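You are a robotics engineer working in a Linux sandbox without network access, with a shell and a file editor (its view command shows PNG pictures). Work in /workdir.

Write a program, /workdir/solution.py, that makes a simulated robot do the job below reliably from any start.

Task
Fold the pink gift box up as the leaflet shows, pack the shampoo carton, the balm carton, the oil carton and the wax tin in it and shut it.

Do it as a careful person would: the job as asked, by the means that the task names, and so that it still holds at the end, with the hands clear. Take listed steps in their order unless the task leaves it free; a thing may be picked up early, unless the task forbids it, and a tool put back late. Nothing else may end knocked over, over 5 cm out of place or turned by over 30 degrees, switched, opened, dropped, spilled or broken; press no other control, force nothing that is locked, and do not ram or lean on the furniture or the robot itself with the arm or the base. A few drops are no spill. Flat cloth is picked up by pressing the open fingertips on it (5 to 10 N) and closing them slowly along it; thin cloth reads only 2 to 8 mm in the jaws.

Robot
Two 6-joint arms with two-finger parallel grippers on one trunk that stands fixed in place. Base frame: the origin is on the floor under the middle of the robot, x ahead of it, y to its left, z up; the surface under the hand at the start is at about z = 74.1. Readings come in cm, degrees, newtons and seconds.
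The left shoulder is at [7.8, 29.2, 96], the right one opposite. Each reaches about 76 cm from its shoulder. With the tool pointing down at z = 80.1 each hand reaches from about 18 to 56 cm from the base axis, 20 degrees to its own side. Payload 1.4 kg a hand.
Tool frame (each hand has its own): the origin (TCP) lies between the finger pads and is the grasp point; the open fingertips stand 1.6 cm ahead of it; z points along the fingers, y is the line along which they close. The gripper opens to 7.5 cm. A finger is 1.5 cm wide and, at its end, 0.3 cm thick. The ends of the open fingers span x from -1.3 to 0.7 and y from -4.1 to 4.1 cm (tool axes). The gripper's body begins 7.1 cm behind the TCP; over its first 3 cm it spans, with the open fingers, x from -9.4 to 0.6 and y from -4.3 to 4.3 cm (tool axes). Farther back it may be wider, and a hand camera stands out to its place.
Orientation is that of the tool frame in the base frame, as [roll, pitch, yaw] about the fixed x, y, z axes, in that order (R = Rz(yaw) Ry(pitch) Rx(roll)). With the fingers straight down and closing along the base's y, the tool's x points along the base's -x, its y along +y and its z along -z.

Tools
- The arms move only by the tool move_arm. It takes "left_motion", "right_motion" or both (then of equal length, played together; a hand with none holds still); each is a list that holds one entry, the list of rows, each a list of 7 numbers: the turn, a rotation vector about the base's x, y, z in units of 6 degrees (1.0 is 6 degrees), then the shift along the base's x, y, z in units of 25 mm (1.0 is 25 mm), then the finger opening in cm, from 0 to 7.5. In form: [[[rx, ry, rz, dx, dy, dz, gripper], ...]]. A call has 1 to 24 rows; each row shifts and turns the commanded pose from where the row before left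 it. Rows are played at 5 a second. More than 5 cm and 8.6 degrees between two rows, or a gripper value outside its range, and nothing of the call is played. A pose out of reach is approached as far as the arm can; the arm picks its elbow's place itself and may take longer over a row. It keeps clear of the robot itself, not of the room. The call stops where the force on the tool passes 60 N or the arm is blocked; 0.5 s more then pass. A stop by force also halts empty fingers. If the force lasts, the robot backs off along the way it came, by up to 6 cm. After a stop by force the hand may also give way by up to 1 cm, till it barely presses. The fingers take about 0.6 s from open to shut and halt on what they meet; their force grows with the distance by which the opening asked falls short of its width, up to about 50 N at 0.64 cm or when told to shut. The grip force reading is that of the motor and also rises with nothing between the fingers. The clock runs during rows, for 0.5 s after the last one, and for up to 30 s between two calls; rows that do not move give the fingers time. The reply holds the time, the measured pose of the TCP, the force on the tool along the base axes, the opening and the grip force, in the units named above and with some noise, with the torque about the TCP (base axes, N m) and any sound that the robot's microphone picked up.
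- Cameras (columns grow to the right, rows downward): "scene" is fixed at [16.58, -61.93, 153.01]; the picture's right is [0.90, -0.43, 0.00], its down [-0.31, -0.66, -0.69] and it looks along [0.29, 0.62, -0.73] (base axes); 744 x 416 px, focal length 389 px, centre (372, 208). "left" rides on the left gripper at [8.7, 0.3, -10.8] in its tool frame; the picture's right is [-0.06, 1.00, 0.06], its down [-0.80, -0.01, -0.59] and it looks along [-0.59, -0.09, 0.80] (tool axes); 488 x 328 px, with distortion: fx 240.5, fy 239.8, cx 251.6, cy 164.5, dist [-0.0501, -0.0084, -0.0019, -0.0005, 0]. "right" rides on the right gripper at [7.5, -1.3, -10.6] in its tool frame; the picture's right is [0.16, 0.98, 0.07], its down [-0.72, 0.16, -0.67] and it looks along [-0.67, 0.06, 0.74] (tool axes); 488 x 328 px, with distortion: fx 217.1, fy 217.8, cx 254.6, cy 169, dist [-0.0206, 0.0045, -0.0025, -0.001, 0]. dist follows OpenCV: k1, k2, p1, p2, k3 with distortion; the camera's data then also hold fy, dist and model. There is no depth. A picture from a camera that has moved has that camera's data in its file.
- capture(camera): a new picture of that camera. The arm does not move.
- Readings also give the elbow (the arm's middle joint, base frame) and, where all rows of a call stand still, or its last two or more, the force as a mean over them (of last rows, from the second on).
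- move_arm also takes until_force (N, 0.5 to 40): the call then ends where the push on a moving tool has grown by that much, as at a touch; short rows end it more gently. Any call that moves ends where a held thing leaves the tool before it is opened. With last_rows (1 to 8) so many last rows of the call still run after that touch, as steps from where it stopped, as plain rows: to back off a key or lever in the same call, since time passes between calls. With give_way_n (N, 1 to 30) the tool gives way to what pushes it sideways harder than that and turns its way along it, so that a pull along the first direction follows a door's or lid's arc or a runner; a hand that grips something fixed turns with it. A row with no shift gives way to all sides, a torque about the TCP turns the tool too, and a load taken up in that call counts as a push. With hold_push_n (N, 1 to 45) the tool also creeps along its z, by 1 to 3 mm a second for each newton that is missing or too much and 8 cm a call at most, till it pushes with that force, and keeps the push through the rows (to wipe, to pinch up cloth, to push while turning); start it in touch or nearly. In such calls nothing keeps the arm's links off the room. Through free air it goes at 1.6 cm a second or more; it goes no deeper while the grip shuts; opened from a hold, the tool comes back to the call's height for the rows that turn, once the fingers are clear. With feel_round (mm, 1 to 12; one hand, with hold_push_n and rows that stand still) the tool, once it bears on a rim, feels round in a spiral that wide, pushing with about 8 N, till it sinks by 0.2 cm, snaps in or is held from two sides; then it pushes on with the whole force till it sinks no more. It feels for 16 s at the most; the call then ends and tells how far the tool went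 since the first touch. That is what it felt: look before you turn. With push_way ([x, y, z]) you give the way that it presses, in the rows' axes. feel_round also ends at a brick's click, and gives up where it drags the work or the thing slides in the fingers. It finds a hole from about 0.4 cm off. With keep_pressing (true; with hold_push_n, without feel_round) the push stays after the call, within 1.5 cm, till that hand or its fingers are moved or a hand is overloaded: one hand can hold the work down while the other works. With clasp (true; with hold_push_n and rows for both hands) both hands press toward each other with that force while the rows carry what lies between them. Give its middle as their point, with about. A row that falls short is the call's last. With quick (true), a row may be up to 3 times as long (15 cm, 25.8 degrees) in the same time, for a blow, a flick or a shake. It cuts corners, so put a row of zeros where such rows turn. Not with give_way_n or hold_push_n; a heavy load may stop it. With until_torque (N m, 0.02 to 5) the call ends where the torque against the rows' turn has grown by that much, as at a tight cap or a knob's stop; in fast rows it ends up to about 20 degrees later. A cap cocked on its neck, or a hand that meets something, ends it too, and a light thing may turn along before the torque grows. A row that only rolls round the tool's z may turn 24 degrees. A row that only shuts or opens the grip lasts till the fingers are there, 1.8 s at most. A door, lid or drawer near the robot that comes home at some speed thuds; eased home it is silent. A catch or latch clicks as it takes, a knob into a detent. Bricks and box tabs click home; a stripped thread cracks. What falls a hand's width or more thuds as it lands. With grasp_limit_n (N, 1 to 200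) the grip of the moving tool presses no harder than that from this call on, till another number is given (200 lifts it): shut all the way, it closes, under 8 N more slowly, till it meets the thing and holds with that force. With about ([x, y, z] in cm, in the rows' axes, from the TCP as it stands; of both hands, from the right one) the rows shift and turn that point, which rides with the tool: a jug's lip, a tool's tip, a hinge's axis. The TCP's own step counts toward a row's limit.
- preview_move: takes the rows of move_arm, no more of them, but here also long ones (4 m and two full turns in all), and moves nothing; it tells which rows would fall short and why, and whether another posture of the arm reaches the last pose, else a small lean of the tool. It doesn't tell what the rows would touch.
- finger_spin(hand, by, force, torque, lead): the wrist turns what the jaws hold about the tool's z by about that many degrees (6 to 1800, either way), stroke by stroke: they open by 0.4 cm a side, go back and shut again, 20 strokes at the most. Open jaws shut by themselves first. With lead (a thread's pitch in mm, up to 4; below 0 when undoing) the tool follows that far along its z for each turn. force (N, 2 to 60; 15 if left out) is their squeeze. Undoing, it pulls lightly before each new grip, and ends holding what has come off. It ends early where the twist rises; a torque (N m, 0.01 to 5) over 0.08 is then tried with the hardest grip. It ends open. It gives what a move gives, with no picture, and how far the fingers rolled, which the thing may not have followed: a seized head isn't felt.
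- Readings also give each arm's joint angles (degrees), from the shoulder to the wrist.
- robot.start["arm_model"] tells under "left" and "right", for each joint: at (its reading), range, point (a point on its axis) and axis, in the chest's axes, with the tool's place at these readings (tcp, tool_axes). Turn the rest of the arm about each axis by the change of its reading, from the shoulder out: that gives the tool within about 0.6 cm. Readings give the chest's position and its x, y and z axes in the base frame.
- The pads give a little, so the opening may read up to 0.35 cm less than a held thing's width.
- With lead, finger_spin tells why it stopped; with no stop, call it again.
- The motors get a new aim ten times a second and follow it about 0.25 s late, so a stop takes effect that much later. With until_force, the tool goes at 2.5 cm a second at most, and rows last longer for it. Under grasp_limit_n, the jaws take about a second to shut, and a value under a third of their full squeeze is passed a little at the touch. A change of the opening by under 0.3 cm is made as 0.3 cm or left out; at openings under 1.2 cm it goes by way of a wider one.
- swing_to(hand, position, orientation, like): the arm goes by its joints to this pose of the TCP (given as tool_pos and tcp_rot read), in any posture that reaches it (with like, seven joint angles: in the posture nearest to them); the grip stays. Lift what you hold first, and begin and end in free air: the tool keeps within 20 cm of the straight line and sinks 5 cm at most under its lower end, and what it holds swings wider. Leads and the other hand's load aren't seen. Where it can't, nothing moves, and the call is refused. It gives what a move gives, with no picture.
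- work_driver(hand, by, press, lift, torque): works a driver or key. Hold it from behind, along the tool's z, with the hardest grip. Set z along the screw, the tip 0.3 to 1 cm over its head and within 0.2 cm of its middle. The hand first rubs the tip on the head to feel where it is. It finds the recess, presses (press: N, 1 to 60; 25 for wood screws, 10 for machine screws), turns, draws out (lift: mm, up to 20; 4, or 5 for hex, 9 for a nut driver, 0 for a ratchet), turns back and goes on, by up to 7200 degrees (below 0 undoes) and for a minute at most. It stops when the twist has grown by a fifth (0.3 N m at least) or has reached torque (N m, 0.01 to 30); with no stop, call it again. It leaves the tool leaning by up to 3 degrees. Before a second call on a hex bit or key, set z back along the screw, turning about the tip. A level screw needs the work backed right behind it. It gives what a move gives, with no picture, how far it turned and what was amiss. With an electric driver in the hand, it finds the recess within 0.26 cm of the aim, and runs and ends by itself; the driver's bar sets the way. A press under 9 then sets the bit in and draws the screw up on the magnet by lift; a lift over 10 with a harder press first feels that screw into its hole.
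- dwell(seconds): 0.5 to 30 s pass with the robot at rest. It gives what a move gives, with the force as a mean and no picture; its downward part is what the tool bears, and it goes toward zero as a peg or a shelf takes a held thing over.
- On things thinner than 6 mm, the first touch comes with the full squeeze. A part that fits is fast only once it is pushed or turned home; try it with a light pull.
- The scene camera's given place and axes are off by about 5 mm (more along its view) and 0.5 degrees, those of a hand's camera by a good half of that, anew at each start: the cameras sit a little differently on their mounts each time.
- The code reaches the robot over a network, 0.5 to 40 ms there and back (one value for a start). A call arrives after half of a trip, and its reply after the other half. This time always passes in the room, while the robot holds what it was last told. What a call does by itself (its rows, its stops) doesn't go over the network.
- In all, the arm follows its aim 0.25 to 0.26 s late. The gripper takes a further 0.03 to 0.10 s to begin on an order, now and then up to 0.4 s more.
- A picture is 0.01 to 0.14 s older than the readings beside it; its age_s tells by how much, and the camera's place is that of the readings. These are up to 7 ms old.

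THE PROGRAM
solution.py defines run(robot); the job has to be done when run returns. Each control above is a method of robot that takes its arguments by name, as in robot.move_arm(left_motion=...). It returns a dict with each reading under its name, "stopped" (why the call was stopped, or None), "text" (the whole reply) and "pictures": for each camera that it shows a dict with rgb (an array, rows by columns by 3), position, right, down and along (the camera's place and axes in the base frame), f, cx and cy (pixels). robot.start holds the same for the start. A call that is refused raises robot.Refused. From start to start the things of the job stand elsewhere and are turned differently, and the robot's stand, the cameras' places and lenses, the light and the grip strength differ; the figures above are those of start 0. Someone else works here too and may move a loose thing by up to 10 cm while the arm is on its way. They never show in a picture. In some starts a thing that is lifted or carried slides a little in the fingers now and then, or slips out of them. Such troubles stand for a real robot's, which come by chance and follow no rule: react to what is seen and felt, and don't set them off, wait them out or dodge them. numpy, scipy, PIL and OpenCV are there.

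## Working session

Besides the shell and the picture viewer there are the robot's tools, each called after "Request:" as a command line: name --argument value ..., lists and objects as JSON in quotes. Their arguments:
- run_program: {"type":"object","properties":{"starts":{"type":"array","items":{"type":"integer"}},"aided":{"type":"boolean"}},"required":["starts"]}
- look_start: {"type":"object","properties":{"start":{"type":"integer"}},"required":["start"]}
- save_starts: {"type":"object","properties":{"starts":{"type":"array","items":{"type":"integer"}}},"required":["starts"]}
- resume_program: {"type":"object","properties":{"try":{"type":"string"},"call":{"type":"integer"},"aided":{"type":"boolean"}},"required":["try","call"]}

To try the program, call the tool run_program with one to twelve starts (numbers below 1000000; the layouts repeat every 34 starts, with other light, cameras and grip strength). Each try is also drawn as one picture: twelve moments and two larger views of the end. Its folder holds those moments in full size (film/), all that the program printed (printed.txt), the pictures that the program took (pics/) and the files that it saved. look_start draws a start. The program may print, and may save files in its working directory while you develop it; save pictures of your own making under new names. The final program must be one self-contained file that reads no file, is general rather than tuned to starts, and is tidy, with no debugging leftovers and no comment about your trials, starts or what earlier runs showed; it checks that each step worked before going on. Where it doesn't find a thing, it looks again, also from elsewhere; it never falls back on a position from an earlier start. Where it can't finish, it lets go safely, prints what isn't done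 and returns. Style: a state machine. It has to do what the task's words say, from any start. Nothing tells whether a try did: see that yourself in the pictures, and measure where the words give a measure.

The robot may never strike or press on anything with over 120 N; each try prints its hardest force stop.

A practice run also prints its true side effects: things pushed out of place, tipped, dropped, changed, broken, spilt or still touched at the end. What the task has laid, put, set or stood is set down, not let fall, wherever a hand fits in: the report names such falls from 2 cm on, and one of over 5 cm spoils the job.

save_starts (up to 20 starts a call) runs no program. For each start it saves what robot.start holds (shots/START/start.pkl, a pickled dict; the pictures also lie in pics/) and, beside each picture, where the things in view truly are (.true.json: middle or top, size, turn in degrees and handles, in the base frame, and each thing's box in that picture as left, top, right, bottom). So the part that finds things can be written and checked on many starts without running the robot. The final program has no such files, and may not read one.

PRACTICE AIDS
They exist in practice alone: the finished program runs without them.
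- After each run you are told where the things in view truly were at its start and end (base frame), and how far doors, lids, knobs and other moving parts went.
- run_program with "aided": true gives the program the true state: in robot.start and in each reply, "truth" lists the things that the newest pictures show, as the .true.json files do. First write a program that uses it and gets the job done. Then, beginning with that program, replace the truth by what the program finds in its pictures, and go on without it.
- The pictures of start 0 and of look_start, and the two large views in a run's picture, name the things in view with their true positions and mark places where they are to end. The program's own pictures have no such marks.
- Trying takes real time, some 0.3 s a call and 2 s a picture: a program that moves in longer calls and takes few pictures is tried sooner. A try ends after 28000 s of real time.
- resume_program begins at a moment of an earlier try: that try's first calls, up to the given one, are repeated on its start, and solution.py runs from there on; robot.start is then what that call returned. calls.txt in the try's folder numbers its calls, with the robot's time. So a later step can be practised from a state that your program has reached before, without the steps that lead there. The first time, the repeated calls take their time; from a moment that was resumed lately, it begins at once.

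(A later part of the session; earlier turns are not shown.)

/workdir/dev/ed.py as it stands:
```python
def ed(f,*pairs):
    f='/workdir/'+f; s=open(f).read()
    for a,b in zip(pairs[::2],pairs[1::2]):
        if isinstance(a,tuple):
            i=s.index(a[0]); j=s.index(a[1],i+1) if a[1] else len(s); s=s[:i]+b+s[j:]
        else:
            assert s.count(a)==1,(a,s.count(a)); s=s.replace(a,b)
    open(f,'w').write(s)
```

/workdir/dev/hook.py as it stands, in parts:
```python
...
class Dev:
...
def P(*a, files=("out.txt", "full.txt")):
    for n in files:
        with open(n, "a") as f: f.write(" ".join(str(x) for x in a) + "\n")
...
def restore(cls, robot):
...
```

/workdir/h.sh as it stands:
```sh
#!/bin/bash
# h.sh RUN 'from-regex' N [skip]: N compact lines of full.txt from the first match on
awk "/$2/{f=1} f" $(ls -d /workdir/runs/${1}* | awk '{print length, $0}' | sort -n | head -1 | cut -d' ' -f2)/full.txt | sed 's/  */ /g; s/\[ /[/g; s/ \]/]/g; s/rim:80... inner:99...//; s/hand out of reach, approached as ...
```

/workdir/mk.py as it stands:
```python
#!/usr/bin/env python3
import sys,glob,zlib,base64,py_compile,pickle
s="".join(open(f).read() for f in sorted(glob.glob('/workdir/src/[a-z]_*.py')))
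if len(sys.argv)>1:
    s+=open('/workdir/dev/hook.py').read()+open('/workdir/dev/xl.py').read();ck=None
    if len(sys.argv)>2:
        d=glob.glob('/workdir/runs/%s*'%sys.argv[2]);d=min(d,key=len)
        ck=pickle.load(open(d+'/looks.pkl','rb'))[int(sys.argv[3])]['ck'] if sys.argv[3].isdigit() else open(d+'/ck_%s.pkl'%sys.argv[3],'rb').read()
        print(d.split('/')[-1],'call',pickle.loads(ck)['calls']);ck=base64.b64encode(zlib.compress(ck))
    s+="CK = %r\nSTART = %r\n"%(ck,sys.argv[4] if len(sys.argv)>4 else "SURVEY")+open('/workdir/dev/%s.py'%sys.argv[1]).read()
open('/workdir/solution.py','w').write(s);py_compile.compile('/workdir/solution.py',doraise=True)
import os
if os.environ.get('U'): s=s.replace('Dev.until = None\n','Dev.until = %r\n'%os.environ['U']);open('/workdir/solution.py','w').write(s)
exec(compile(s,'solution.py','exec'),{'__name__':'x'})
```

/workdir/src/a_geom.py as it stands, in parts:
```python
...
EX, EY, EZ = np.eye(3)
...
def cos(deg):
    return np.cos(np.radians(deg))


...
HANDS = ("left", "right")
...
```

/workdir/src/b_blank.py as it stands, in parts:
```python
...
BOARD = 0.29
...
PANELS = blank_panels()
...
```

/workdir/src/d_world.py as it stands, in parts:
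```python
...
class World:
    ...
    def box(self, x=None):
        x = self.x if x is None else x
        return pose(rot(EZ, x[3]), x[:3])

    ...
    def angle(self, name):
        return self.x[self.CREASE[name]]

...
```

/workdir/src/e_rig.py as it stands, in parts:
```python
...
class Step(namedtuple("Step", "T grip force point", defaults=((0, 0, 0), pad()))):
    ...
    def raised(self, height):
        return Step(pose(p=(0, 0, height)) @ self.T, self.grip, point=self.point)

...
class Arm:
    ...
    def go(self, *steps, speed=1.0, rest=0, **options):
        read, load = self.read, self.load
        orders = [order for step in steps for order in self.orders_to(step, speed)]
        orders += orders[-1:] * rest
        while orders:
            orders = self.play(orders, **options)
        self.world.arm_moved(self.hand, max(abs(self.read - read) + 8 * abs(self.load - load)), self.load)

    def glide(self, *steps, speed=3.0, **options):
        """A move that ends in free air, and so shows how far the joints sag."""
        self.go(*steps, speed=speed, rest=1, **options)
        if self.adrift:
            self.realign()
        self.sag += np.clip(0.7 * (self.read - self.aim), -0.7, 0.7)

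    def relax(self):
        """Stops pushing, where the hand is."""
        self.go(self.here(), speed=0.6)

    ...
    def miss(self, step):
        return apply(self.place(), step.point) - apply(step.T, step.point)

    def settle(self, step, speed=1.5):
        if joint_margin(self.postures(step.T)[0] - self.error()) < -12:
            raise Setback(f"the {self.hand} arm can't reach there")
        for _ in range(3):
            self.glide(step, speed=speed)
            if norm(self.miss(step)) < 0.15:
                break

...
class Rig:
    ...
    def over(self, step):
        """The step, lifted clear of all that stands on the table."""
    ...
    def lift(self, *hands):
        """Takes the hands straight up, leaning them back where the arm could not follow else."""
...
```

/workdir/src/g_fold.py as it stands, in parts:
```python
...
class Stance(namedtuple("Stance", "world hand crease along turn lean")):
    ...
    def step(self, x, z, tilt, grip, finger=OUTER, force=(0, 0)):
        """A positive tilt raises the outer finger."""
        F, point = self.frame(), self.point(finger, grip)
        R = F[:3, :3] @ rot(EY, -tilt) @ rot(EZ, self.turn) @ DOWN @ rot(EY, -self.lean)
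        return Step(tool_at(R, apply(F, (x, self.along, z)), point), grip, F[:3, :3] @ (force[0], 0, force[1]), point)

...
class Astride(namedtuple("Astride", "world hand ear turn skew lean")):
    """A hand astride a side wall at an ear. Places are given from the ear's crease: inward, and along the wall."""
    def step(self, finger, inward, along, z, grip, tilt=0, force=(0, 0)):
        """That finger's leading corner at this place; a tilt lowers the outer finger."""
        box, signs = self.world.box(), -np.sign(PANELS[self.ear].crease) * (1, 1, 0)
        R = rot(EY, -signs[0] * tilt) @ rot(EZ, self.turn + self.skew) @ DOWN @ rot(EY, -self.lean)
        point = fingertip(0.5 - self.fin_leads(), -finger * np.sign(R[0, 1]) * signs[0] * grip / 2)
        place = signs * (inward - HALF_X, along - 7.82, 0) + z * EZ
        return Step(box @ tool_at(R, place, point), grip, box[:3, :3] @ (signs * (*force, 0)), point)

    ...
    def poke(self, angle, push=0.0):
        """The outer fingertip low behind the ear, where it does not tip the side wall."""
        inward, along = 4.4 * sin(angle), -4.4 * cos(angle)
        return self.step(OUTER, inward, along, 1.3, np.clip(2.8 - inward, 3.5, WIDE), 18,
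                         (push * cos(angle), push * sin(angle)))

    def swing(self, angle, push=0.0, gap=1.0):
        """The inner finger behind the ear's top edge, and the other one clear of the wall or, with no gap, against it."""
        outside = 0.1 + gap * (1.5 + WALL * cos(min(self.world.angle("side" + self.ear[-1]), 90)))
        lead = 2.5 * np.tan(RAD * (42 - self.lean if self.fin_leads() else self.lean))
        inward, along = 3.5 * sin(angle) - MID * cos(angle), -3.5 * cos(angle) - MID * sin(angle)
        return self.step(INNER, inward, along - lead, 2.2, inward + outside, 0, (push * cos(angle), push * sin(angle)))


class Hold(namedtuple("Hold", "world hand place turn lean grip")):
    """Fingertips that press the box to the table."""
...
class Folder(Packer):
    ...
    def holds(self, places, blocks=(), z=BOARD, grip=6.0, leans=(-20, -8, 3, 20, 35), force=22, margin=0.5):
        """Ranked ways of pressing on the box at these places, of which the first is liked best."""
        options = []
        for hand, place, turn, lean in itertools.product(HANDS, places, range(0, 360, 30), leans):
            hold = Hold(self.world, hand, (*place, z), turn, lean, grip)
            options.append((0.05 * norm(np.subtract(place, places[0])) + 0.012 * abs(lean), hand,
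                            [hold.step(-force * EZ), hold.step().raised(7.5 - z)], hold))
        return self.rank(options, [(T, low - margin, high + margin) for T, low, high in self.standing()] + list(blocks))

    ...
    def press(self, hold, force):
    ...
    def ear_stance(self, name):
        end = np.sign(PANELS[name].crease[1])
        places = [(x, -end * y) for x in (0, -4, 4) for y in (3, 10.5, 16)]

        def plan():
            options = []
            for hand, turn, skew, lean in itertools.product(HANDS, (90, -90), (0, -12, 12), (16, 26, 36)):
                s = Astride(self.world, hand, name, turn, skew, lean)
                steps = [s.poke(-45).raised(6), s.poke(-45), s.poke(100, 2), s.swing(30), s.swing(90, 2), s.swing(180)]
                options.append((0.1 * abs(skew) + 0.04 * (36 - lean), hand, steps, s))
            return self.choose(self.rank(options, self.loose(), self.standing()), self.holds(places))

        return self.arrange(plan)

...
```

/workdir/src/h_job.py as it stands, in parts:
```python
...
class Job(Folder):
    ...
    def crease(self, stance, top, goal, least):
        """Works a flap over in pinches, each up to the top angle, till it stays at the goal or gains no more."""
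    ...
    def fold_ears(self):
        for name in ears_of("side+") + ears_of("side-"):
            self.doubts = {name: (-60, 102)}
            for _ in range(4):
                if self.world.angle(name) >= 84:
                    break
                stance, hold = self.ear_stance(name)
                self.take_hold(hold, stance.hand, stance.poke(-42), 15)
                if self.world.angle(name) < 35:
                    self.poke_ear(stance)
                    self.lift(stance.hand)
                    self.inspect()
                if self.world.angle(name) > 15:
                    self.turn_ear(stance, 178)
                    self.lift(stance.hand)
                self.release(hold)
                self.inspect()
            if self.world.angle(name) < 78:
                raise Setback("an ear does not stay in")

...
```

```bash
cd /workdir && d=$(ls -d runs/* | tail -1); echo $d; grep "PIN\|>>\|Error\|Setback" $d/full.txt | cut -c1-120 | head -50
```

```text
runs/123_start31
PIN 0 0.59/20 172.0 [43.1, 0.0] 0
PIN 1 0.61/22 172.0 [43.1, 0.0] 0
PIN 2 0.58/15 172.0 [43.1, 0.0] 0
PIN 3 0.58/12 172.0 [43.1, 0.0] 0
PIN 4 0.59/15 172.0 [43.1, 0.0] 0
PIN 5 0.61/20 172.0 [43.1, 0.0] 0
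PIN 6 0.59/12 172.0 [43.1, 0.0] 0
PIN 7 0.61/19 172.0 [43.1, 0.0] 0
PIN 8 0.59/21 172.0 [43.1, 0.0] 0
PIN 9 0.61/19 172.0 [43.1, 0.0] 0
PIN 10 0.59/20 172.0 [43.1, 0.0] 0
PIN 11 0.52/10 172.0 [42.3, -1.1] 0
PIN 12 0.52/10 172.0 [42.3, -1.1] 0
PIN 13 0.50/10 172.0 [42.3, -1.1] 0
PIN 14 0.52/10 172.0 [42.3, -1.1] 0
PIN 15 0.52/10 172.0 [42.3, -1.1] 0
PIN 16 0.52/10 172.0 [42.3, -1.1] 0
PIN 17 0.50/9 172.0 [42.4, -1.1] 0
PIN 18 0.50/10 172.0 [42.4, -1.1] 0
PIN 19 0.52/14 172.0 [42.4, -1.1] 0
PIN 20 0.54/10 172.0 [42.4, -1.1] 0
PIN 21 0.54/9 172.0 [42.4, -1.1] 0
PIN 22 0.54/10 172.0 [42.4, -1.1] 0
PIN 23 0.50/10 172.0 [42.4, -1.1] 0
PIN 24 0.50/10 172.0 [42.4, -1.1] 0
PIN 25 0.52/9 172.0 [42.4, -1.1] 0
PIN 26 0.52/10 172.0 [42.4, -1.1] 0
PIN 27 0.54/10 172.0 [42.5, -1.1] 0
PIN 28 0.52/9 172.0 [42.5, -1.1] 0
PIN 29 0.52/10 172.0 [42.5, -1.1] 0
PIN 30 0.52/14 172.0 [42.5, -1.1] 0
PIN 31 0.54/14 172.0 [42.5, -1.1] 0
PIN 32 0.50/10 172.0 [42.5, -1.1] 0
PIN 33 0.52/10 172.0 [42.5, -1.1] 0
PIN 34 0.54/15 172.0 [42.6, -1.1] 0
PIN 35 0.52/9 172.0 [42.6, -1.1] 0
PIN 36 0.52/10 172.0 [42.6, -1.1] 0
PIN 37 0.54/10 172.0 [42.6, -1.1] 0
PIN 38 0.52/14 172.0 [42.6, -1.1] 0
PIN 39 0.52/9 172.0 [42.6, -1.1] 0
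```

```bash
cd /workdir && ./h.sh 123 'PIN 9 ' 14; grep -h -B1 "e[+-]=172.*box=" runs/11[59]_start*/full.txt | sed 's/  */ /g' | cut -c1-120 | head -20
```

```text
PIN 9 0.61/19 172.0 [43.1, 0.0] 0
 l [-5.6 7.2 2.5] m [0.2 0.2 0.3] F [-2 1 0] g5.2/0 be-=110
 l [-6.7 5.8 2.5] m [-0.3 -0.2 0.3] F [3 -1 -1] g3.4/0 be-=132 s-=92
 l [-9. 5.2 2.6] m [-0.2 0.6 0.4] F [-1 -1 0] g0.6/20 be-=172
PIN 10 0.59/20 172.0 [43.1, 0.0] 0
 l [-5.7 7. 2.5] m [0.1 -0.1 0.3] F [-1 1 0] g5.2/0 be-=142 box=42.3,-1.1,-3,t0
 l [-6.7 5.6 2.5] m [-0.3 -0.3 0.3] F [2 -1 -1] g3.3/0 be-=139
 l [-9.5 5.5 2.2] m [-0.6 0.9 0.] F [1 -2 0] g0.5/10 be-=172
PIN 11 0.52/10 172.0 [42.3, -1.1] 0
 l [-5.7 7.1 2.5] m [0.2 0.1 0.3] F [-1 1 0] g5.2/0 be-=118
 l [-6.9 5.7 2.4] m [-0.5 -0.3 0.2] F [1 -1 0] g3.3/0 be-=123
 l [-9.5 5.5 2.1] m [-0.6 0.9 -0.1] F [0 -1 1] g0.5/10 be-=172
PIN 12 0.52/10 172.0 [42.3, -1.1] 0
 l [-5.6 7.1 2.6] m [0.2 0. 0.4] F [-1 1 0] g5.2/0 be-=104
 l [-6.9 5.8 2.3] m [-0.5 -0.2 0.1] F [ 0 -1 0] g3.2/0 be-=132
 l [-8.8 5.5 2.1] m [ 0.1 0.9 -0.1] F [-1 -2 0] g0.6/18 be-=172 s-=90 box=40.6,-8.7,0,t0
--
 r [-6.6 -6. 2.5] m [-0.2 0.4 0.3] F [ 1 0 -2] g3.2/0 s-=86 fe-=132
 r [-8.7 -5.6 2.4] m [ 0.1 -0.5 0.2] F [1 2 0] g0.6/23 s-=89 fe-=172 box=36.8,-8.0,22,t0
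--
 l [-7. 5.9 2.7] m [-0.6 -0. 0.5] F [ 1 -7 -3] g3.3/1 s-=81 be-=124
 l [-8.9 5.3 2.2] m [-0. 0.7 -0. ] F [ 0 -3 -2] g0.6/19 s-=90 be-=172 box=49.1,-16.2,22,t0
--
 >> stopped in row 9 (right hand): the force on the tool passed its limit at 112 N (the readings are from after the stop
 l [-9.9 5.1 2.1] m [-1. 0.5 -0.1] F [ 0 0 -2] g0.6/36 be-=172 back=-2 s-=92 front=2 box=41.9,-0.3,0,t2
```

```bash
cd /workdir && cat > dev/x3.py <<'E'
def main(robot):
    Dev.cheat = False; Dev.verbose = 0; Dev.keep = False
    job = restore(Job, robot); s = Astride(job.world, "left", "back ear-", -90, 0, 36); arm = job.arms["left"]; start = job.world.angle(s.ear) - 25
    arm.settle(s.swing(start))
    arm.go(*[s.swing(angle, 1.5) for angle in np.linspace(start, 110, 5)], s.swing(130, 1.5, 0.25), speed=0.6)
    x0 = job.world.x.copy(); rng = np.random.default_rng(0)
    for k in range(60):
        top = (166, 169, 172)[k % 3]
        arm.go(s.swing(145, 0, 0), s.swing(top, 0, 0), speed=0.3, rest=2, grasp_limit_n=12)
        P("PIN", top, "%.2f/%.0f" % (arm.width, arm.squeeze), round(Dev.ang[s.ear]), Dev.box["centre"][:2])
        arm.go(s.swing(135, 0, 0), s.swing(110), speed=0.6, grasp_limit_n=200)
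        job.world.x[:3] = x0[:3] + rng.uniform(-0.3, 0.3, 3)
        arm.go(s.swing(130, 1.5, 0.25), speed=0.6)
E
./mk.py x3 119_start31 53 EARS
```

```text
119_start31 call 438
```

Request:
resume_program --try "119_start31" --call 438 --aided true

```text
start 31: the program ran to its end; ended at 613 s after 5 calls; force stops 1, the hardest at 109 N; side effects: care box left side is still touched; care box left back ear is still touched; care box hangs over the edge; picture: runs/124_start31/film.png
truly, at the start (base frame, cm): pink gift box middle [47.2, -1.2, 73.8], turned -2.0 degrees; shampoo carton middle [49.6, -28.5, 74.9], turned 110.0 degrees; pink gift box inside top [47.2, -1.0, 74.0], turned -2.0 degrees; balm carton middle [62.9, -21.6, 74.8], turned 68.0 degrees; oil carton middle [42.7, 46.1, 74.8], turned -145.0 degrees; wax tin middle [50.9, 43.3, 74.7], turned -76.0 degrees; pink gift box left lid wing middle [37.3, 19.9, 73.8], turned to 0.0 degrees (shut 90.0, open 0.0); pink gift box left back ear middle [36.0, 9.6, 73.8], turned to 0.0 degrees (shut 90.0, open 0.0); pink gift box lid middle [47.8, 19.3, 73.8], turned to 0.0 degrees (shut 90.0, open 0.0); pink gift box lid flap middle [48.0, 28.9, 73.8], turned to 0.0 degrees (shut 90.0, open 0.0); pink gift box back wall middle [47.5, 9.3, 73.8], turned to -0.0 degrees (shut 90.0, open 0.0); pink gift box left side middle [35.7, -0.9, 73.8], turned to 0.0 degrees (shut 90.0, open 0.0); pink gift box right lid wing middle [58.3, 19.3, 73.8], turned to 0.0 degrees (shut 90.0, open 0.0); pink gift box right back ear middle [59.0, 8.9, 73.8], turned to 0.0 degrees (shut 90.0, open 0.0); pink gift box inner wall middle [46.7, -17.1, 73.8], turned to 0.0 degrees (shut 90.0, open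 0.0); pink gift box left front ear middle [35.4, -11.6, 73.8], turned to -0.0 degrees (shut 90.0, open 0.0)
truly, at the end (base frame, cm): pink gift box middle [42.7, 0.0, 73.9], turned 1.0 degrees; shampoo carton middle [49.6, -28.5, 74.9], turned 110.0 degrees; pink gift box inside top [42.7, 0.2, 74.0], turned 1.0 degrees; balm carton middle [62.9, -21.6, 74.8], turned 68.0 degrees; oil carton middle [42.7, 46.1, 74.8], turned -145.0 degrees; wax tin middle [50.9, 43.3, 74.7], turned -76.0 degrees; pink gift box left back ear middle [34.2, 5.1, 76.2], turned to 163.5 degrees (shut 90.0, open 0.0); pink gift box inner wall middle [43.1, -15.8, 73.9], turned to 1.2 degrees (shut 90.0, open 0.0); pink gift box wall top middle [43.0, -13.2, 73.8], turned to 0.3 degrees (shut 90.0, open 0.0); pink gift box front wall middle [42.9, -10.5, 73.8], turned to 0.0 degrees (shut 90.0, open 0.0); pink gift box left side middle [33.6, -0.2, 76.2], turned to 91.0 degrees (shut 90.0, open 0.0); pink gift box back wall middle [42.4, 10.6, 73.9], turned to -0.5 degrees (shut 90.0, open 0.0); pink gift box left front ear middle [36.7, -7.8, 76.1], turned to 92.1 degrees (shut 90.0, open 0.0); pink gift box right front ear middle [49.3, -7.5, 76.4], turned to 93.3 degrees (shut 90.0, open 0.0); pink gift box left lid wing middle [31.7, 20.6, 73.8], turned to -0.0 degrees (shut 90.0, open 0.0); pink gift box right back ear middle [49.2, 7.9, 76.4], turned to 92.8 degrees (shut 90.0, open 0.0)
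truly, parts that move: pink gift box left lid wing turns from 90 (shut) to 0 (open) degrees: 0 at the start, 0 to 0 on the way, -0 at the end; pink gift box left back ear turns from 90 (shut) to 0 (open) degrees: 0 at the start, 0 to 163.5 on the way, 163.5 at the end; pink gift box lid turns from 90 (shut) to 0 (open) degrees: 0 at the start, 0 to 0.4 on the way, 0.4 at the end; pink gift box lid flap turns from 90 (shut) to 0 (open) degrees: 0 at the start, 0 to 0 on the way, 0 at the end; pink gift box back wall turns from 90 (shut) to 0 (open) degrees: -0 at the start, -0.5 to -0 on the way, -0.5 at the end; pink gift box left side turns from 90 (shut) to 0 (open) degrees: 0 at the start, 0 to 91 on the way, 91 at the end; pink gift box right lid wing turns from 90 (shut) to 0 (open) degrees: 0 at the start, 0 to 0 on the way, 0 at the end; pink gift box right back ear turns from 90 (shut) to 0 (open) degrees: 0 at the start, 0 to 92.9 on the way, 92.8 at the end
```

```bash
cd /workdir && d=$(ls -d runs/* | tail -1); echo $d; for t in 166 169 172; do echo -n "$t: "; grep "PIN $t" $d/full.txt | awk '{printf "%s:%s ",$3,$4}'; echo; done; grep PIN $d/full.txt | cut -d'[' -f2 | uniq -c; grep ">>" $d/full.txt | cut -c1-120 | head
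```

```text
runs/124_start31
166: 
169: 
172: 
  >> stopped in row 8 (right hand): the force on the tool passed its limit at 109 N (the readings are from after the sto
```

```bash
cd /workdir && python3 - <<'E'
import glob,re
tot=0
for d in sorted(glob.glob('runs/*')):
    try: L=open(d+'/full.txt').read().split('\n')
    except: continue
    last=''
    for i,l in enumerate(L):
        m=re.match(r'  ([a-z_]{4,}) ',l)
        if m and m[1]!='realign': last=l.strip()
        tot+=l.startswith('  turn_ear')
        m=re.search(r'\((\w+) hand\): the force on the tool passed its limit at (\d+)',l)
        if m and int(d[5:8])>=60: print(d[5:],m[1],m[2],last[:60])
print(tot)
E
./h.sh 124 '.' 12; grep -n "press \|turn_ear" runs/119_start31/full.txt | sed -n 1,12p
```

```text
068_start14 left 60 raise_lid left back 0 -90 35 lid 28.2
072_start9 right 227 roll_front right front 2 90 4
079_start1 right 65 ratchet right side- 3 -90 26 4.7 172
082_start10 right 60 ratchet right side+ -6 90 19 4.7 172
085_start13 left 60 crack left side+ 0 -90 12 4.7 26
085_start6 left 60 ratchet left side- 3 90 4 4.7 172
093_start15 left 60 crack left side- -3 90 12 4.7 26
096_start6 left 72 crack left side- -3 90 12 4.7 22
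105_start1 right 60 ratchet right side+ -6 90 19 4.7 172
105_start17 left 60 ratchet left side- 0 90 4 4.7 172
105_start5 left 60 raise_lid left back 0 -90 35 lid 28.2
108_start22 left 60 crack left side- 0 90 -3 4.7 2.7
108_start24 left 60 ratchet left side+ 6 -90 19 4.7 172
108_start25 right 60 ratchet right side+ -3 90 19 4.7 172
108_start27 right 66 raise_lid left back 0 -90 20 flap 32
109_start24 right 62 
109_start24 right 62 
117_start6 right 71 
117_start6 right 81 
119_start31 right 112 turn_ear left back ear- -90 0 36 178
124_start31 right 109 
300
 l [-8.1 11.4 2.1] m [-0.2 0. -0.1] F [1 0 -1] g3.1/0 
 l [-8.1 11.4 2.] m [-0.2 0.1 -0.2] F [0 0 -1] g3.1/0 
 l [-7.9 11.3 2.1] m [-0. -0. -0.1] F [0 0 0] g3.1/0 
 l [-6.6 5.8 2.3] m [-0.2 -0.2 0.1] F [2 -3 -1] g3.3/0 be-=131
 >> stopped in row 8 (right hand): the force on the tool passed its limit at 109 N (the readings are from after the stop); the commande
 l [-8.7 5.2 2.1] m [-0.6 0.4 -0.1] F [1 0 1] g1.1/1 be-=164 s-=91 box=42.7,0.0,1,t0
Traceback (most recent call last):
 File "solution.py", line 2665, in run
 try: main(Spy(robot))
 ~~~~^^^^^^^^^^^^
 File "solution.py", line 2699, in main
 arm.go(s.swing(145, 0, 0), s.swing(top, 0, 0), speed=0.3, rest=2, grasp_limit_n=12)
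19:  press left [0.0, 6.0, 0.3] 60 3 2.0 8
30:  press left [0.0, 6.0, 0.3] 240 3 2.0 8
40:  press left [0.0, 6.0, 0.3] 270 3 2.0 8
50:  press left [0.0, 6.0, 0.3] 240 3 2.0 8
62:  press left [0.0, 6.0, 0.3] 270 3 2.0 8
280:  press left [-4.0, 10.5, 0.3] 60 3 6.0 15
293:  turn_ear right front ear+ 90 0 36 178
321:  press right [0.0, -16.0, 0.3] 330 3 6.0 15
334:  turn_ear left back ear+ -90 12 36 178
348:  press left [0.0, 16.0, 0.3] 30 3 6.0 15
362:  turn_ear right front ear- 90 0 36 178
376:  press right [0.0, -16.0, 0.3] 0 3 6.0 15
```

View /workdir/runs/124_start31/film.png

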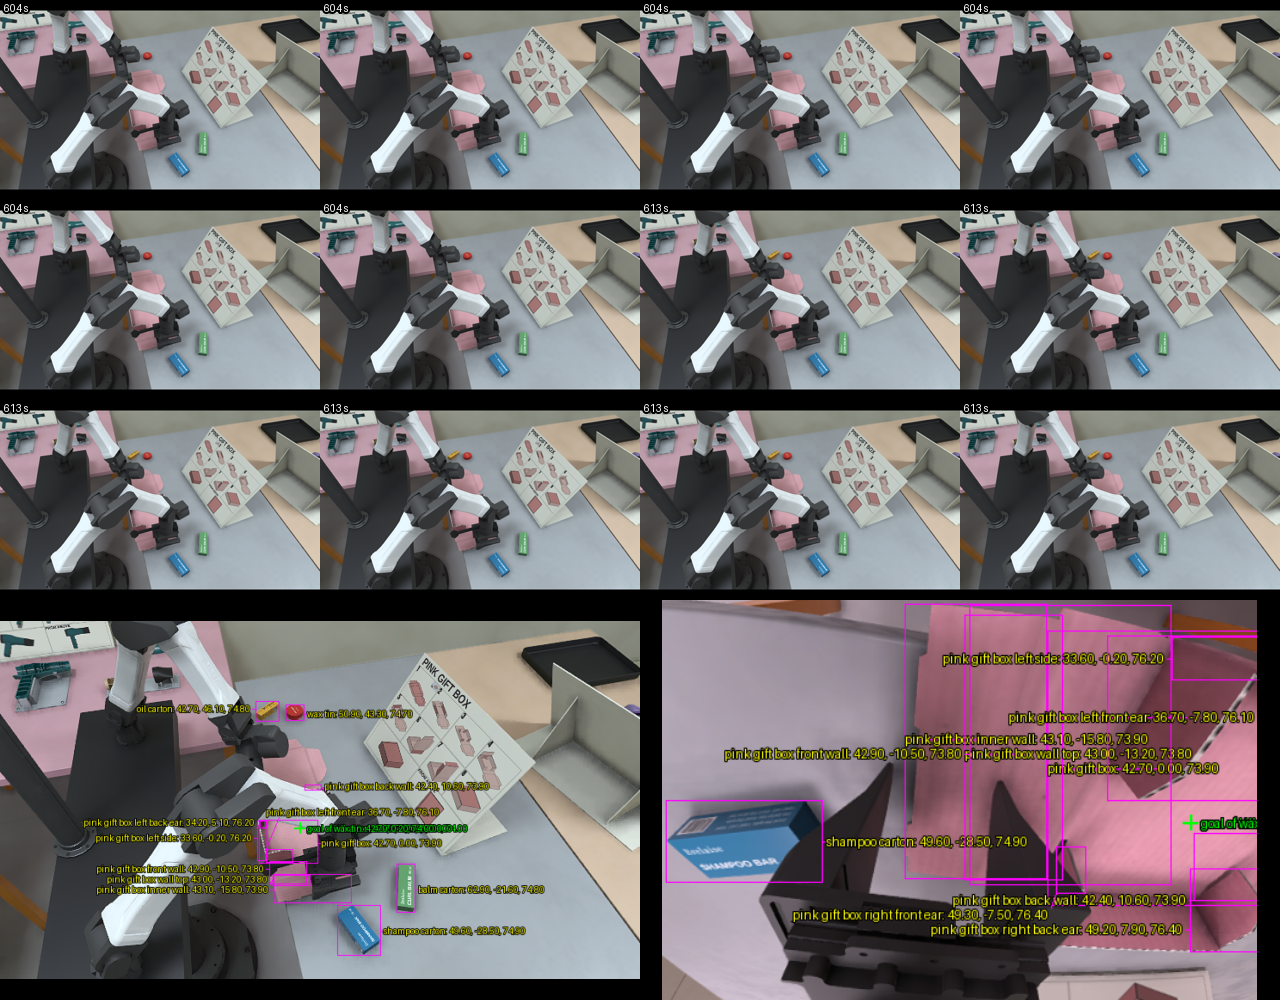

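```bash
cd /workdir && sed -n 1,62p src/b_blank.py; cat > dev/x3.py <<'E'
def main(robot):
    Dev.cheat = False; Dev.verbose = 0; Dev.keep = False
    job = restore(Job, robot); arm = job.arms["right"]; W = job.world
    arm.relax(); job.lift("right")
    e = W.x[[0, 1, 3]] - [*Dev.box["centre"][:2], Dev.box["yaw"]]
    for y in np.arange(-15.4, -17.3, -0.12):
        W.x[[0, 1, 3]] = e + [*Dev.box["centre"][:2], Dev.box["yaw"]]
        h = Hold(W, "right", (0, y, BOARD), 0, 3, 6.0)
        try:
            arm.settle(h.step().raised(1)); arm.go(h.step(), h.step(-15 * EZ), rest=3)
            z = arm.miss(h.step())[2]
            arm.go(*[h.step(np.array([a, b, -15.])) for a, b in ((4, 0), (0, 4), (-4, 0), (0, -4), (4, 0), (0, 0))], rest=12)
            P("PIN %.2f %.2f %.2f" % (y, z, arm.miss(h.step())[2]), Dev.box["centre"][:2], Dev.ang["rim"], Dev.ang["inner"])
        except Setback: P("PIN", y, "STOP")
        arm.relax(); arm.glide(h.step().raised(1.5))
E
./mk.py x3 119_start31 53 EARS
```

```text
# ---------------------------------------------------------------- the blank
# Its own frame has the origin on the table under the floor's middle, and y toward the lid.

BOARD = 0.29
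MID = BOARD / 2
HALF_X, HALF_Y, WALL, LID = 9.16, 8.16, 4.72, 15.29
TOP = WALL + BOARD
Panel = namedtuple("Panel", "parent crease axis outline")


def blank_panels():
    def whole(half):
        return half + [(-x, y) for x, y in half[::-1]]

    panels = {
        "floor": (None, (0, 0), EX, whole([(HALF_X, -HALF_Y), (HALF_X, HALF_Y)])),
        "front": ("floor", (0, -HALF_Y), -EX, whole([(HALF_X, -12.88), (HALF_X, -HALF_Y)])),
        "rim": ("front", (0, -12.88), -EX, whole([(8.68, -13.54), (8.68, -12.88)])),
        "inner": ("rim", (0, -13.54), -EX, whole([(3.4, -17.95), (3.4, -18.18), (6.75, -18.18), (6.75, -17.95),
                                                  (8.68, -17.95), (8.68, -13.54)])),
        "back": ("floor", (0, HALF_Y), EX, whole([(HALF_X, HALF_Y), (HALF_X, 12.87)])),
        "lid": ("back", (0, 12.87), EX, whole([(8.7, 12.87), (8.7, 28.16)])),
        "flap": ("lid", (0, 28.16), EX, whole([(8.2, 28.16), (7.0, 32.0)])),
    }
    for s, tag in ((1, "+"), (-1, "-")):
        for name, parent, crease, axis, outline in (
            ("side", "floor", (HALF_X, 0), -s * EY, [(HALF_X, -7.82), (13.9, -7.82), (13.9, 7.82), (HALF_X, 7.82)]),
            ("front ear", "side" + tag, (11.5, -7.82), -EX,
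             [(9.36, -13.66), (12.55, -13.66), (13.72, -11.7), (13.72, -7.82), (9.36, -7.82)]),
            ("back ear", "side" + tag, (11.5, 7.82), EX,
             [(9.36, 7.82), (13.72, 7.82), (13.72, 11.3), (12.55, 13.1), (9.36, 13.1)]),
            ("wing", "lid", (8.7, 21.8), -s * EY,
             [(8.7, 13.5), (9.7, 13.85), (10.9, 15.0), (11.8, 16.3), (12.5, 17.7), (12.5, 26.0), (8.7, 27.45)]),
        ):
            panels[name + tag] = (parent, (s * crease[0], crease[1]), axis, [(s * x, y) for x, y in outline][::s])
    return {name: Panel(parent, np.array([*crease, MID]), axis, np.array(outline, float))
            for name, (parent, crease, axis, outline) in panels.items()}


PANELS = blank_panels()
NAMES = list(PANELS)
SIDES = ("side+", "side-")
SLOTS = [np.array([(x, -7.78), (x, -7.26), (x + 3.65, -7.26), (x + 3.65, -7.78)]) for x in (-6.9, 3.25)]


def lineage(name):
    return [name] + lineage(PANELS[name].parent) if name else []


CARRIES = np.array([[a in lineage(b) for b in NAMES] for a in NAMES])


def cell(xy):
    return np.clip(np.rint((xy + (16, 20)) * 20), 0, (639, 1079)).astype(np.int32)


def blank_map():
    """Raster of the flat blank: each cell holds its panel's number, or -1."""
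    raster = np.full((1080, 640), -1, np.int32)
    for i, name in enumerate(NAMES):
119_start31 call 438
```

Request:
resume_program --try "119_start31" --call 438 --aided true

```text
start 31: the program ran to its end; ended at 784 s after 103 calls; force stops 0; side effects: none; picture: runs/125_start31/film.png
truly, at the start (base frame, cm): pink gift box middle [47.2, -1.2, 73.8], turned -2.0 degrees; shampoo carton middle [49.6, -28.5, 74.9], turned 110.0 degrees; pink gift box inside top [47.2, -1.0, 74.0], turned -2.0 degrees; balm carton middle [62.9, -21.6, 74.8], turned 68.0 degrees; oil carton middle [42.7, 46.1, 74.8], turned -145.0 degrees; wax tin middle [50.9, 43.3, 74.7], turned -76.0 degrees; pink gift box left lid wing middle [37.3, 19.9, 73.8], turned to 0.0 degrees (shut 90.0, open 0.0); pink gift box left back ear middle [36.0, 9.6, 73.8], turned to 0.0 degrees (shut 90.0, open 0.0); pink gift box lid middle [47.8, 19.3, 73.8], turned to 0.0 degrees (shut 90.0, open 0.0); pink gift box lid flap middle [48.0, 28.9, 73.8], turned to 0.0 degrees (shut 90.0, open 0.0); pink gift box back wall middle [47.5, 9.3, 73.8], turned to -0.0 degrees (shut 90.0, open 0.0); pink gift box left side middle [35.7, -0.9, 73.8], turned to 0.0 degrees (shut 90.0, open 0.0); pink gift box right lid wing middle [58.3, 19.3, 73.8], turned to 0.0 degrees (shut 90.0, open 0.0); pink gift box right back ear middle [59.0, 8.9, 73.8], turned to 0.0 degrees (shut 90.0, open 0.0); pink gift box inner wall middle [46.7, -17.1, 73.8], turned to 0.0 degrees (shut 90.0, open 0.0); pink gift box left front ear middle [35.4, -11.6, 73.8], turned to -0.0 degrees (shut 90.0, open 0.0)
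truly, at the end (base frame, cm): pink gift box middle [43.1, 0.0, 73.8], turned 0.0 degrees; shampoo carton middle [49.6, -28.5, 74.9], turned 110.0 degrees; pink gift box inside top [43.1, 0.2, 74.0], turned 0.0 degrees; balm carton middle [62.9, -21.6, 74.8], turned 68.0 degrees; wax tin middle [50.9, 43.3, 74.7], turned -76.0 degrees; pink gift box inner wall middle [43.1, -15.9, 73.8], turned to 0.2 degrees (shut 90.0, open 0.0); pink gift box wall top middle [43.1, -13.2, 73.8], turned to -0.2 degrees (shut 90.0, open 0.0); pink gift box left back ear middle [35.7, 9.6, 76.3], turned to 47.0 degrees (shut 90.0, open 0.0); pink gift box front wall middle [43.1, -10.5, 73.8], turned to -0.0 degrees (shut 90.0, open 0.0); pink gift box left lid wing middle [32.5, 20.8, 73.8], turned to 0.0 degrees (shut 90.0, open 0.0); pink gift box right front ear middle [49.5, -7.6, 76.4], turned to 93.5 degrees (shut 90.0, open 0.0); pink gift box left front ear middle [36.7, -7.7, 76.4], turned to 92.3 degrees (shut 90.0, open 0.0); pink gift box back wall middle [43.1, 10.5, 73.8], turned to 0.0 degrees (shut 90.0, open 0.0); pink gift box left side middle [33.8, 0.0, 76.2], turned to 86.7 degrees (shut 90.0, open 0.0); pink gift box lid middle [43.1, 20.5, 73.8], turned to 0.0 degrees (shut 90.0, open 0.0); pink gift box right back ear middle [49.7, 7.7, 76.4], turned to 92.9 degrees (shut 90.0, open 0.0)
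truly, parts that move: pink gift box left lid wing turns from 90 (shut) to 0 (open) degrees: 0 at the start, 0 to 0 on the way, 0 at the end; pink gift box left back ear turns from 90 (shut) to 0 (open) degrees: 0 at the start, 0 to 47 on the way, 47 at the end; pink gift box lid turns from 90 (shut) to 0 (open) degrees: 0 at the start, 0 to 0.1 on the way, 0 at the end; pink gift box lid flap turns from 90 (shut) to 0 (open) degrees: 0 at the start, 0 to 0 on the way, 0 at the end; pink gift box back wall turns from 90 (shut) to 0 (open) degrees: -0 at the start, -0.1 to -0 on the way, 0 at the end; pink gift box left side turns from 90 (shut) to 0 (open) degrees: 0 at the start, 0 to 86.7 on the way, 86.7 at the end; pink gift box right lid wing turns from 90 (shut) to 0 (open) degrees: 0 at the start, 0 to 0 on the way, 0 at the end; pink gift box right back ear turns from 90 (shut) to 0 (open) degrees: 0 at the start, 0 to 92.9 on the way, 92.9 at the end
```

```bash
cd /workdir && d=$(ls -d runs/* | tail -1); echo $d; grep "PIN\|>>\|Error" $d/full.txt | cut -c1-120 | head -40
```

```text
runs/125_start31
PIN -15.40 0.03 0.02 [43.1, 0.0] 0.3 0.2
PIN -15.52 0.01 -0.02 [43.1, 0.0] 0.3 0.2
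PIN -15.64 0.02 -0.01 [43.1, 0.0] 0.3 0.2
PIN -15.76 0.03 0.01 [43.1, 0.0] 0.3 0.2
PIN -15.88 0.01 -0.01 [43.1, 0.0] 0.2 0.2
PIN -16.00 -0.00 -0.03 [43.1, 0.0] 0.2 0.2
PIN -16.12 0.01 0.01 [43.1, 0.0] 0.1 0.2
PIN -16.24 -0.02 -0.04 [43.1, 0.0] 0.1 0.2
PIN -16.36 0.03 -0.00 [43.1, 0.0] -0.1 0.2
PIN -16.48 -0.00 -0.05 [43.1, 0.0] -0.0 0.2
PIN -16.60 0.02 -0.06 [43.1, 0.0] -0.1 0.2
PIN -16.72 0.05 0.03 [43.1, 0.0] -0.2 0.2
PIN -16.84 0.04 -0.00 [43.1, 0.0] -0.2 0.2
PIN -16.96 0.03 -0.01 [43.1, 0.0] -0.2 0.2
PIN -17.08 0.04 0.03 [43.1, 0.0] -0.2 0.2
PIN -17.20 -0.04 -0.05 [43.1, 0.0] -0.2 0.2
```

```bash
cd /workdir && cat > dev/x3.py <<'E'
def main(robot):
    Dev.cheat = False; Dev.verbose = 0; Dev.keep = False
    job = restore(Job, robot); W = job.world
    job.arms["right"].relax(); job.lift("right")
    h = Hold(W, "right", (0, -10.5, BOARD), 0, 3, 2.0)
    job.arms["right"].glide(job.over(h.step())); job.press(h, 15)
    s = Astride(job.world, "left", "back ear-", -90, 0, 36); arm = job.arms["left"]; start = job.world.angle(s.ear) - 25
    arm.settle(s.swing(start))
    arm.go(*[s.swing(angle, 1.5) for angle in np.linspace(start, 110, 5)], s.swing(130, 1.5, 0.25), speed=0.6)
    for k in range(70):
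        arm.go(s.swing(145, 0, 0), s.swing(178, 0, 0), speed=0.3, rest=2, grasp_limit_n=25)
        P("PIN", k, "%.2f/%.0f" % (arm.width, arm.squeeze), round(Dev.ang[s.ear]), Dev.box["centre"][:2])
        arm.go(s.swing(135, 0, 0), s.swing(110), s.swing(130, 1.5, 0.25), speed=0.6, grasp_limit_n=200)
E
./mk.py x3 119_start31 53 EARS
```

```text
119_start31 call 438
```

Request:
resume_program --try "119_start31" --call 438 --aided true

```text
start 31: the program ran to its end; ended at 956 s after 147 calls; force stops 0; side effects: care box front is still touched; care box left back ear is still touched; picture: runs/126_start31/film.png
truly, at the start (base frame, cm): pink gift box middle [47.2, -1.2, 73.8], turned -2.0 degrees; shampoo carton middle [49.6, -28.5, 74.9], turned 110.0 degrees; pink gift box inside top [47.2, -1.0, 74.0], turned -2.0 degrees; balm carton middle [62.9, -21.6, 74.8], turned 68.0 degrees; oil carton middle [42.7, 46.1, 74.8], turned -145.0 degrees; wax tin middle [50.9, 43.3, 74.7], turned -76.0 degrees; pink gift box left lid wing middle [37.3, 19.9, 73.8], turned to 0.0 degrees (shut 90.0, open 0.0); pink gift box left back ear middle [36.0, 9.6, 73.8], turned to 0.0 degrees (shut 90.0, open 0.0); pink gift box lid middle [47.8, 19.3, 73.8], turned to 0.0 degrees (shut 90.0, open 0.0); pink gift box lid flap middle [48.0, 28.9, 73.8], turned to 0.0 degrees (shut 90.0, open 0.0); pink gift box back wall middle [47.5, 9.3, 73.8], turned to -0.0 degrees (shut 90.0, open 0.0); pink gift box left side middle [35.7, -0.9, 73.8], turned to 0.0 degrees (shut 90.0, open 0.0); pink gift box right lid wing middle [58.3, 19.3, 73.8], turned to 0.0 degrees (shut 90.0, open 0.0); pink gift box right back ear middle [59.0, 8.9, 73.8],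 turned to 0.0 degrees (shut 90.0, open 0.0); pink gift box inner wall middle [46.7, -17.1, 73.8], turned to 0.0 degrees (shut 90.0, open 0.0); pink gift box left front ear middle [35.4, -11.6, 73.8], turned to -0.0 degrees (shut 90.0, open 0.0)
truly, at the end (base frame, cm): pink gift box middle [43.1, -0.1, 73.8], turned 0.0 degrees; shampoo carton middle [49.6, -28.5, 74.9], turned 110.0 degrees; pink gift box inside top [43.1, 0.1, 74.0], turned 0.0 degrees; balm carton middle [62.9, -21.6, 74.8], turned 68.0 degrees; oil carton middle [42.7, 46.1, 74.8], turned -145.0 degrees; wax tin middle [50.9, 43.3, 74.7], turned -76.0 degrees; pink gift box left back ear middle [35.7, 5.8, 76.2], turned to 138.8 degrees (shut 90.0, open 0.0); pink gift box front wall middle [43.1, -10.6, 73.8], turned to 0.0 degrees (shut 90.0, open 0.0); pink gift box wall top middle [43.1, -13.3, 73.8], turned to 0.1 degrees (shut 90.0, open 0.0); pink gift box inner wall middle [43.1, -15.9, 73.9], turned to 0.2 degrees (shut 90.0, open 0.0); pink gift box left side middle [33.9, 0.0, 76.2], turned to 88.1 degrees (shut 90.0, open 0.0); pink gift box right front ear middle [49.5, -7.7, 76.4], turned to 93.4 degrees (shut 90.0, open 0.0); pink gift box left front ear middle [36.8, -7.7, 76.3], turned to 92.2 degrees (shut 90.0, open 0.0); pink gift box back wall middle [43.2, 10.5, 73.8], turned to -0.1 degrees (shut 90.0, open 0.0); pink gift box right side middle [52.4, -0.1, 76.2], turned to 85.9 degrees (shut 90.0, open 0.0); pink gift box left lid wing middle [32.7, 20.8, 73.8], turned to 0.0 degrees (shut 90.0, open 0.0)
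truly, parts that move: pink gift box left lid wing turns from 90 (shut) to 0 (open) degrees: 0 at the start, 0 to 0 on the way, 0 at the end; pink gift box left back ear turns from 90 (shut) to 0 (open) degrees: 0 at the start, 0 to 172 on the way, 138.8 at the end; pink gift box lid turns from 90 (shut) to 0 (open) degrees: 0 at the start, 0 to 0.1 on the way, 0.1 at the end; pink gift box lid flap turns from 90 (shut) to 0 (open) degrees: 0 at the start, 0 to 0 on the way, 0 at the end; pink gift box back wall turns from 90 (shut) to 0 (open) degrees: -0 at the start, -0.7 to -0 on the way, -0.1 at the end; pink gift box left side turns from 90 (shut) to 0 (open) degrees: 0 at the start, 0 to 91.2 on the way, 88.1 at the end; pink gift box right lid wing turns from 90 (shut) to 0 (open) degrees: 0 at the start, 0 to 0 on the way, 0 at the end; pink gift box right back ear turns from 90 (shut) to 0 (open) degrees: 0 at the start, 0 to 92.9 on the way, 92.8 at the end
```

```bash
cd /workdir && d=$(ls -d runs/* | tail -1); echo $d; grep PIN $d/full.txt | cut -d'[' -f2 | uniq -c; grep -A1 ">>" $d/full.txt | cut -c1-120 | head
```

```text
runs/126_start31
     67 43.1, 0.0]
      3 43.1, -0.1]
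```

```bash
cd /workdir && python3 - <<'E'
exec(open('dev/ed.py').read())
ed('src/g_fold.py','''        options = []
        for hand, place, turn, lean in itertools.product(HANDS, places, range(0, 360, 30), leans):
            hold = Hold(self.world, hand, (*place, z), turn, lean, grip)
''','''        options, creases = [], np.array([PANELS[name].crease[1] for name in ("inner", "rim", "front", "back", "lid")])
        for hand, place, turn, lean in itertools.product(HANDS, places, range(0, 360, 30), leans):
            widest = 2 * (abs(creases - place[1]).min() - 0.9) / max(abs(cos(turn)), 0.1)   # a fingertip would catch in a crease
            hold = Hold(self.world, hand, (*place, z), turn, lean, float(np.clip(widest, 0.3, grip)))
''','for y in (3, 10.5, 16)]','for y in (3, 10.5, 15.8)]')
ed('src/h_job.py','stance.poke(-42), 15)','stance.poke(-42), 17)')
E
./mk.py x1 && rm -rf dev/old/src_127 && cp -r src dev/old/src_127
```

```text
(no output)
```

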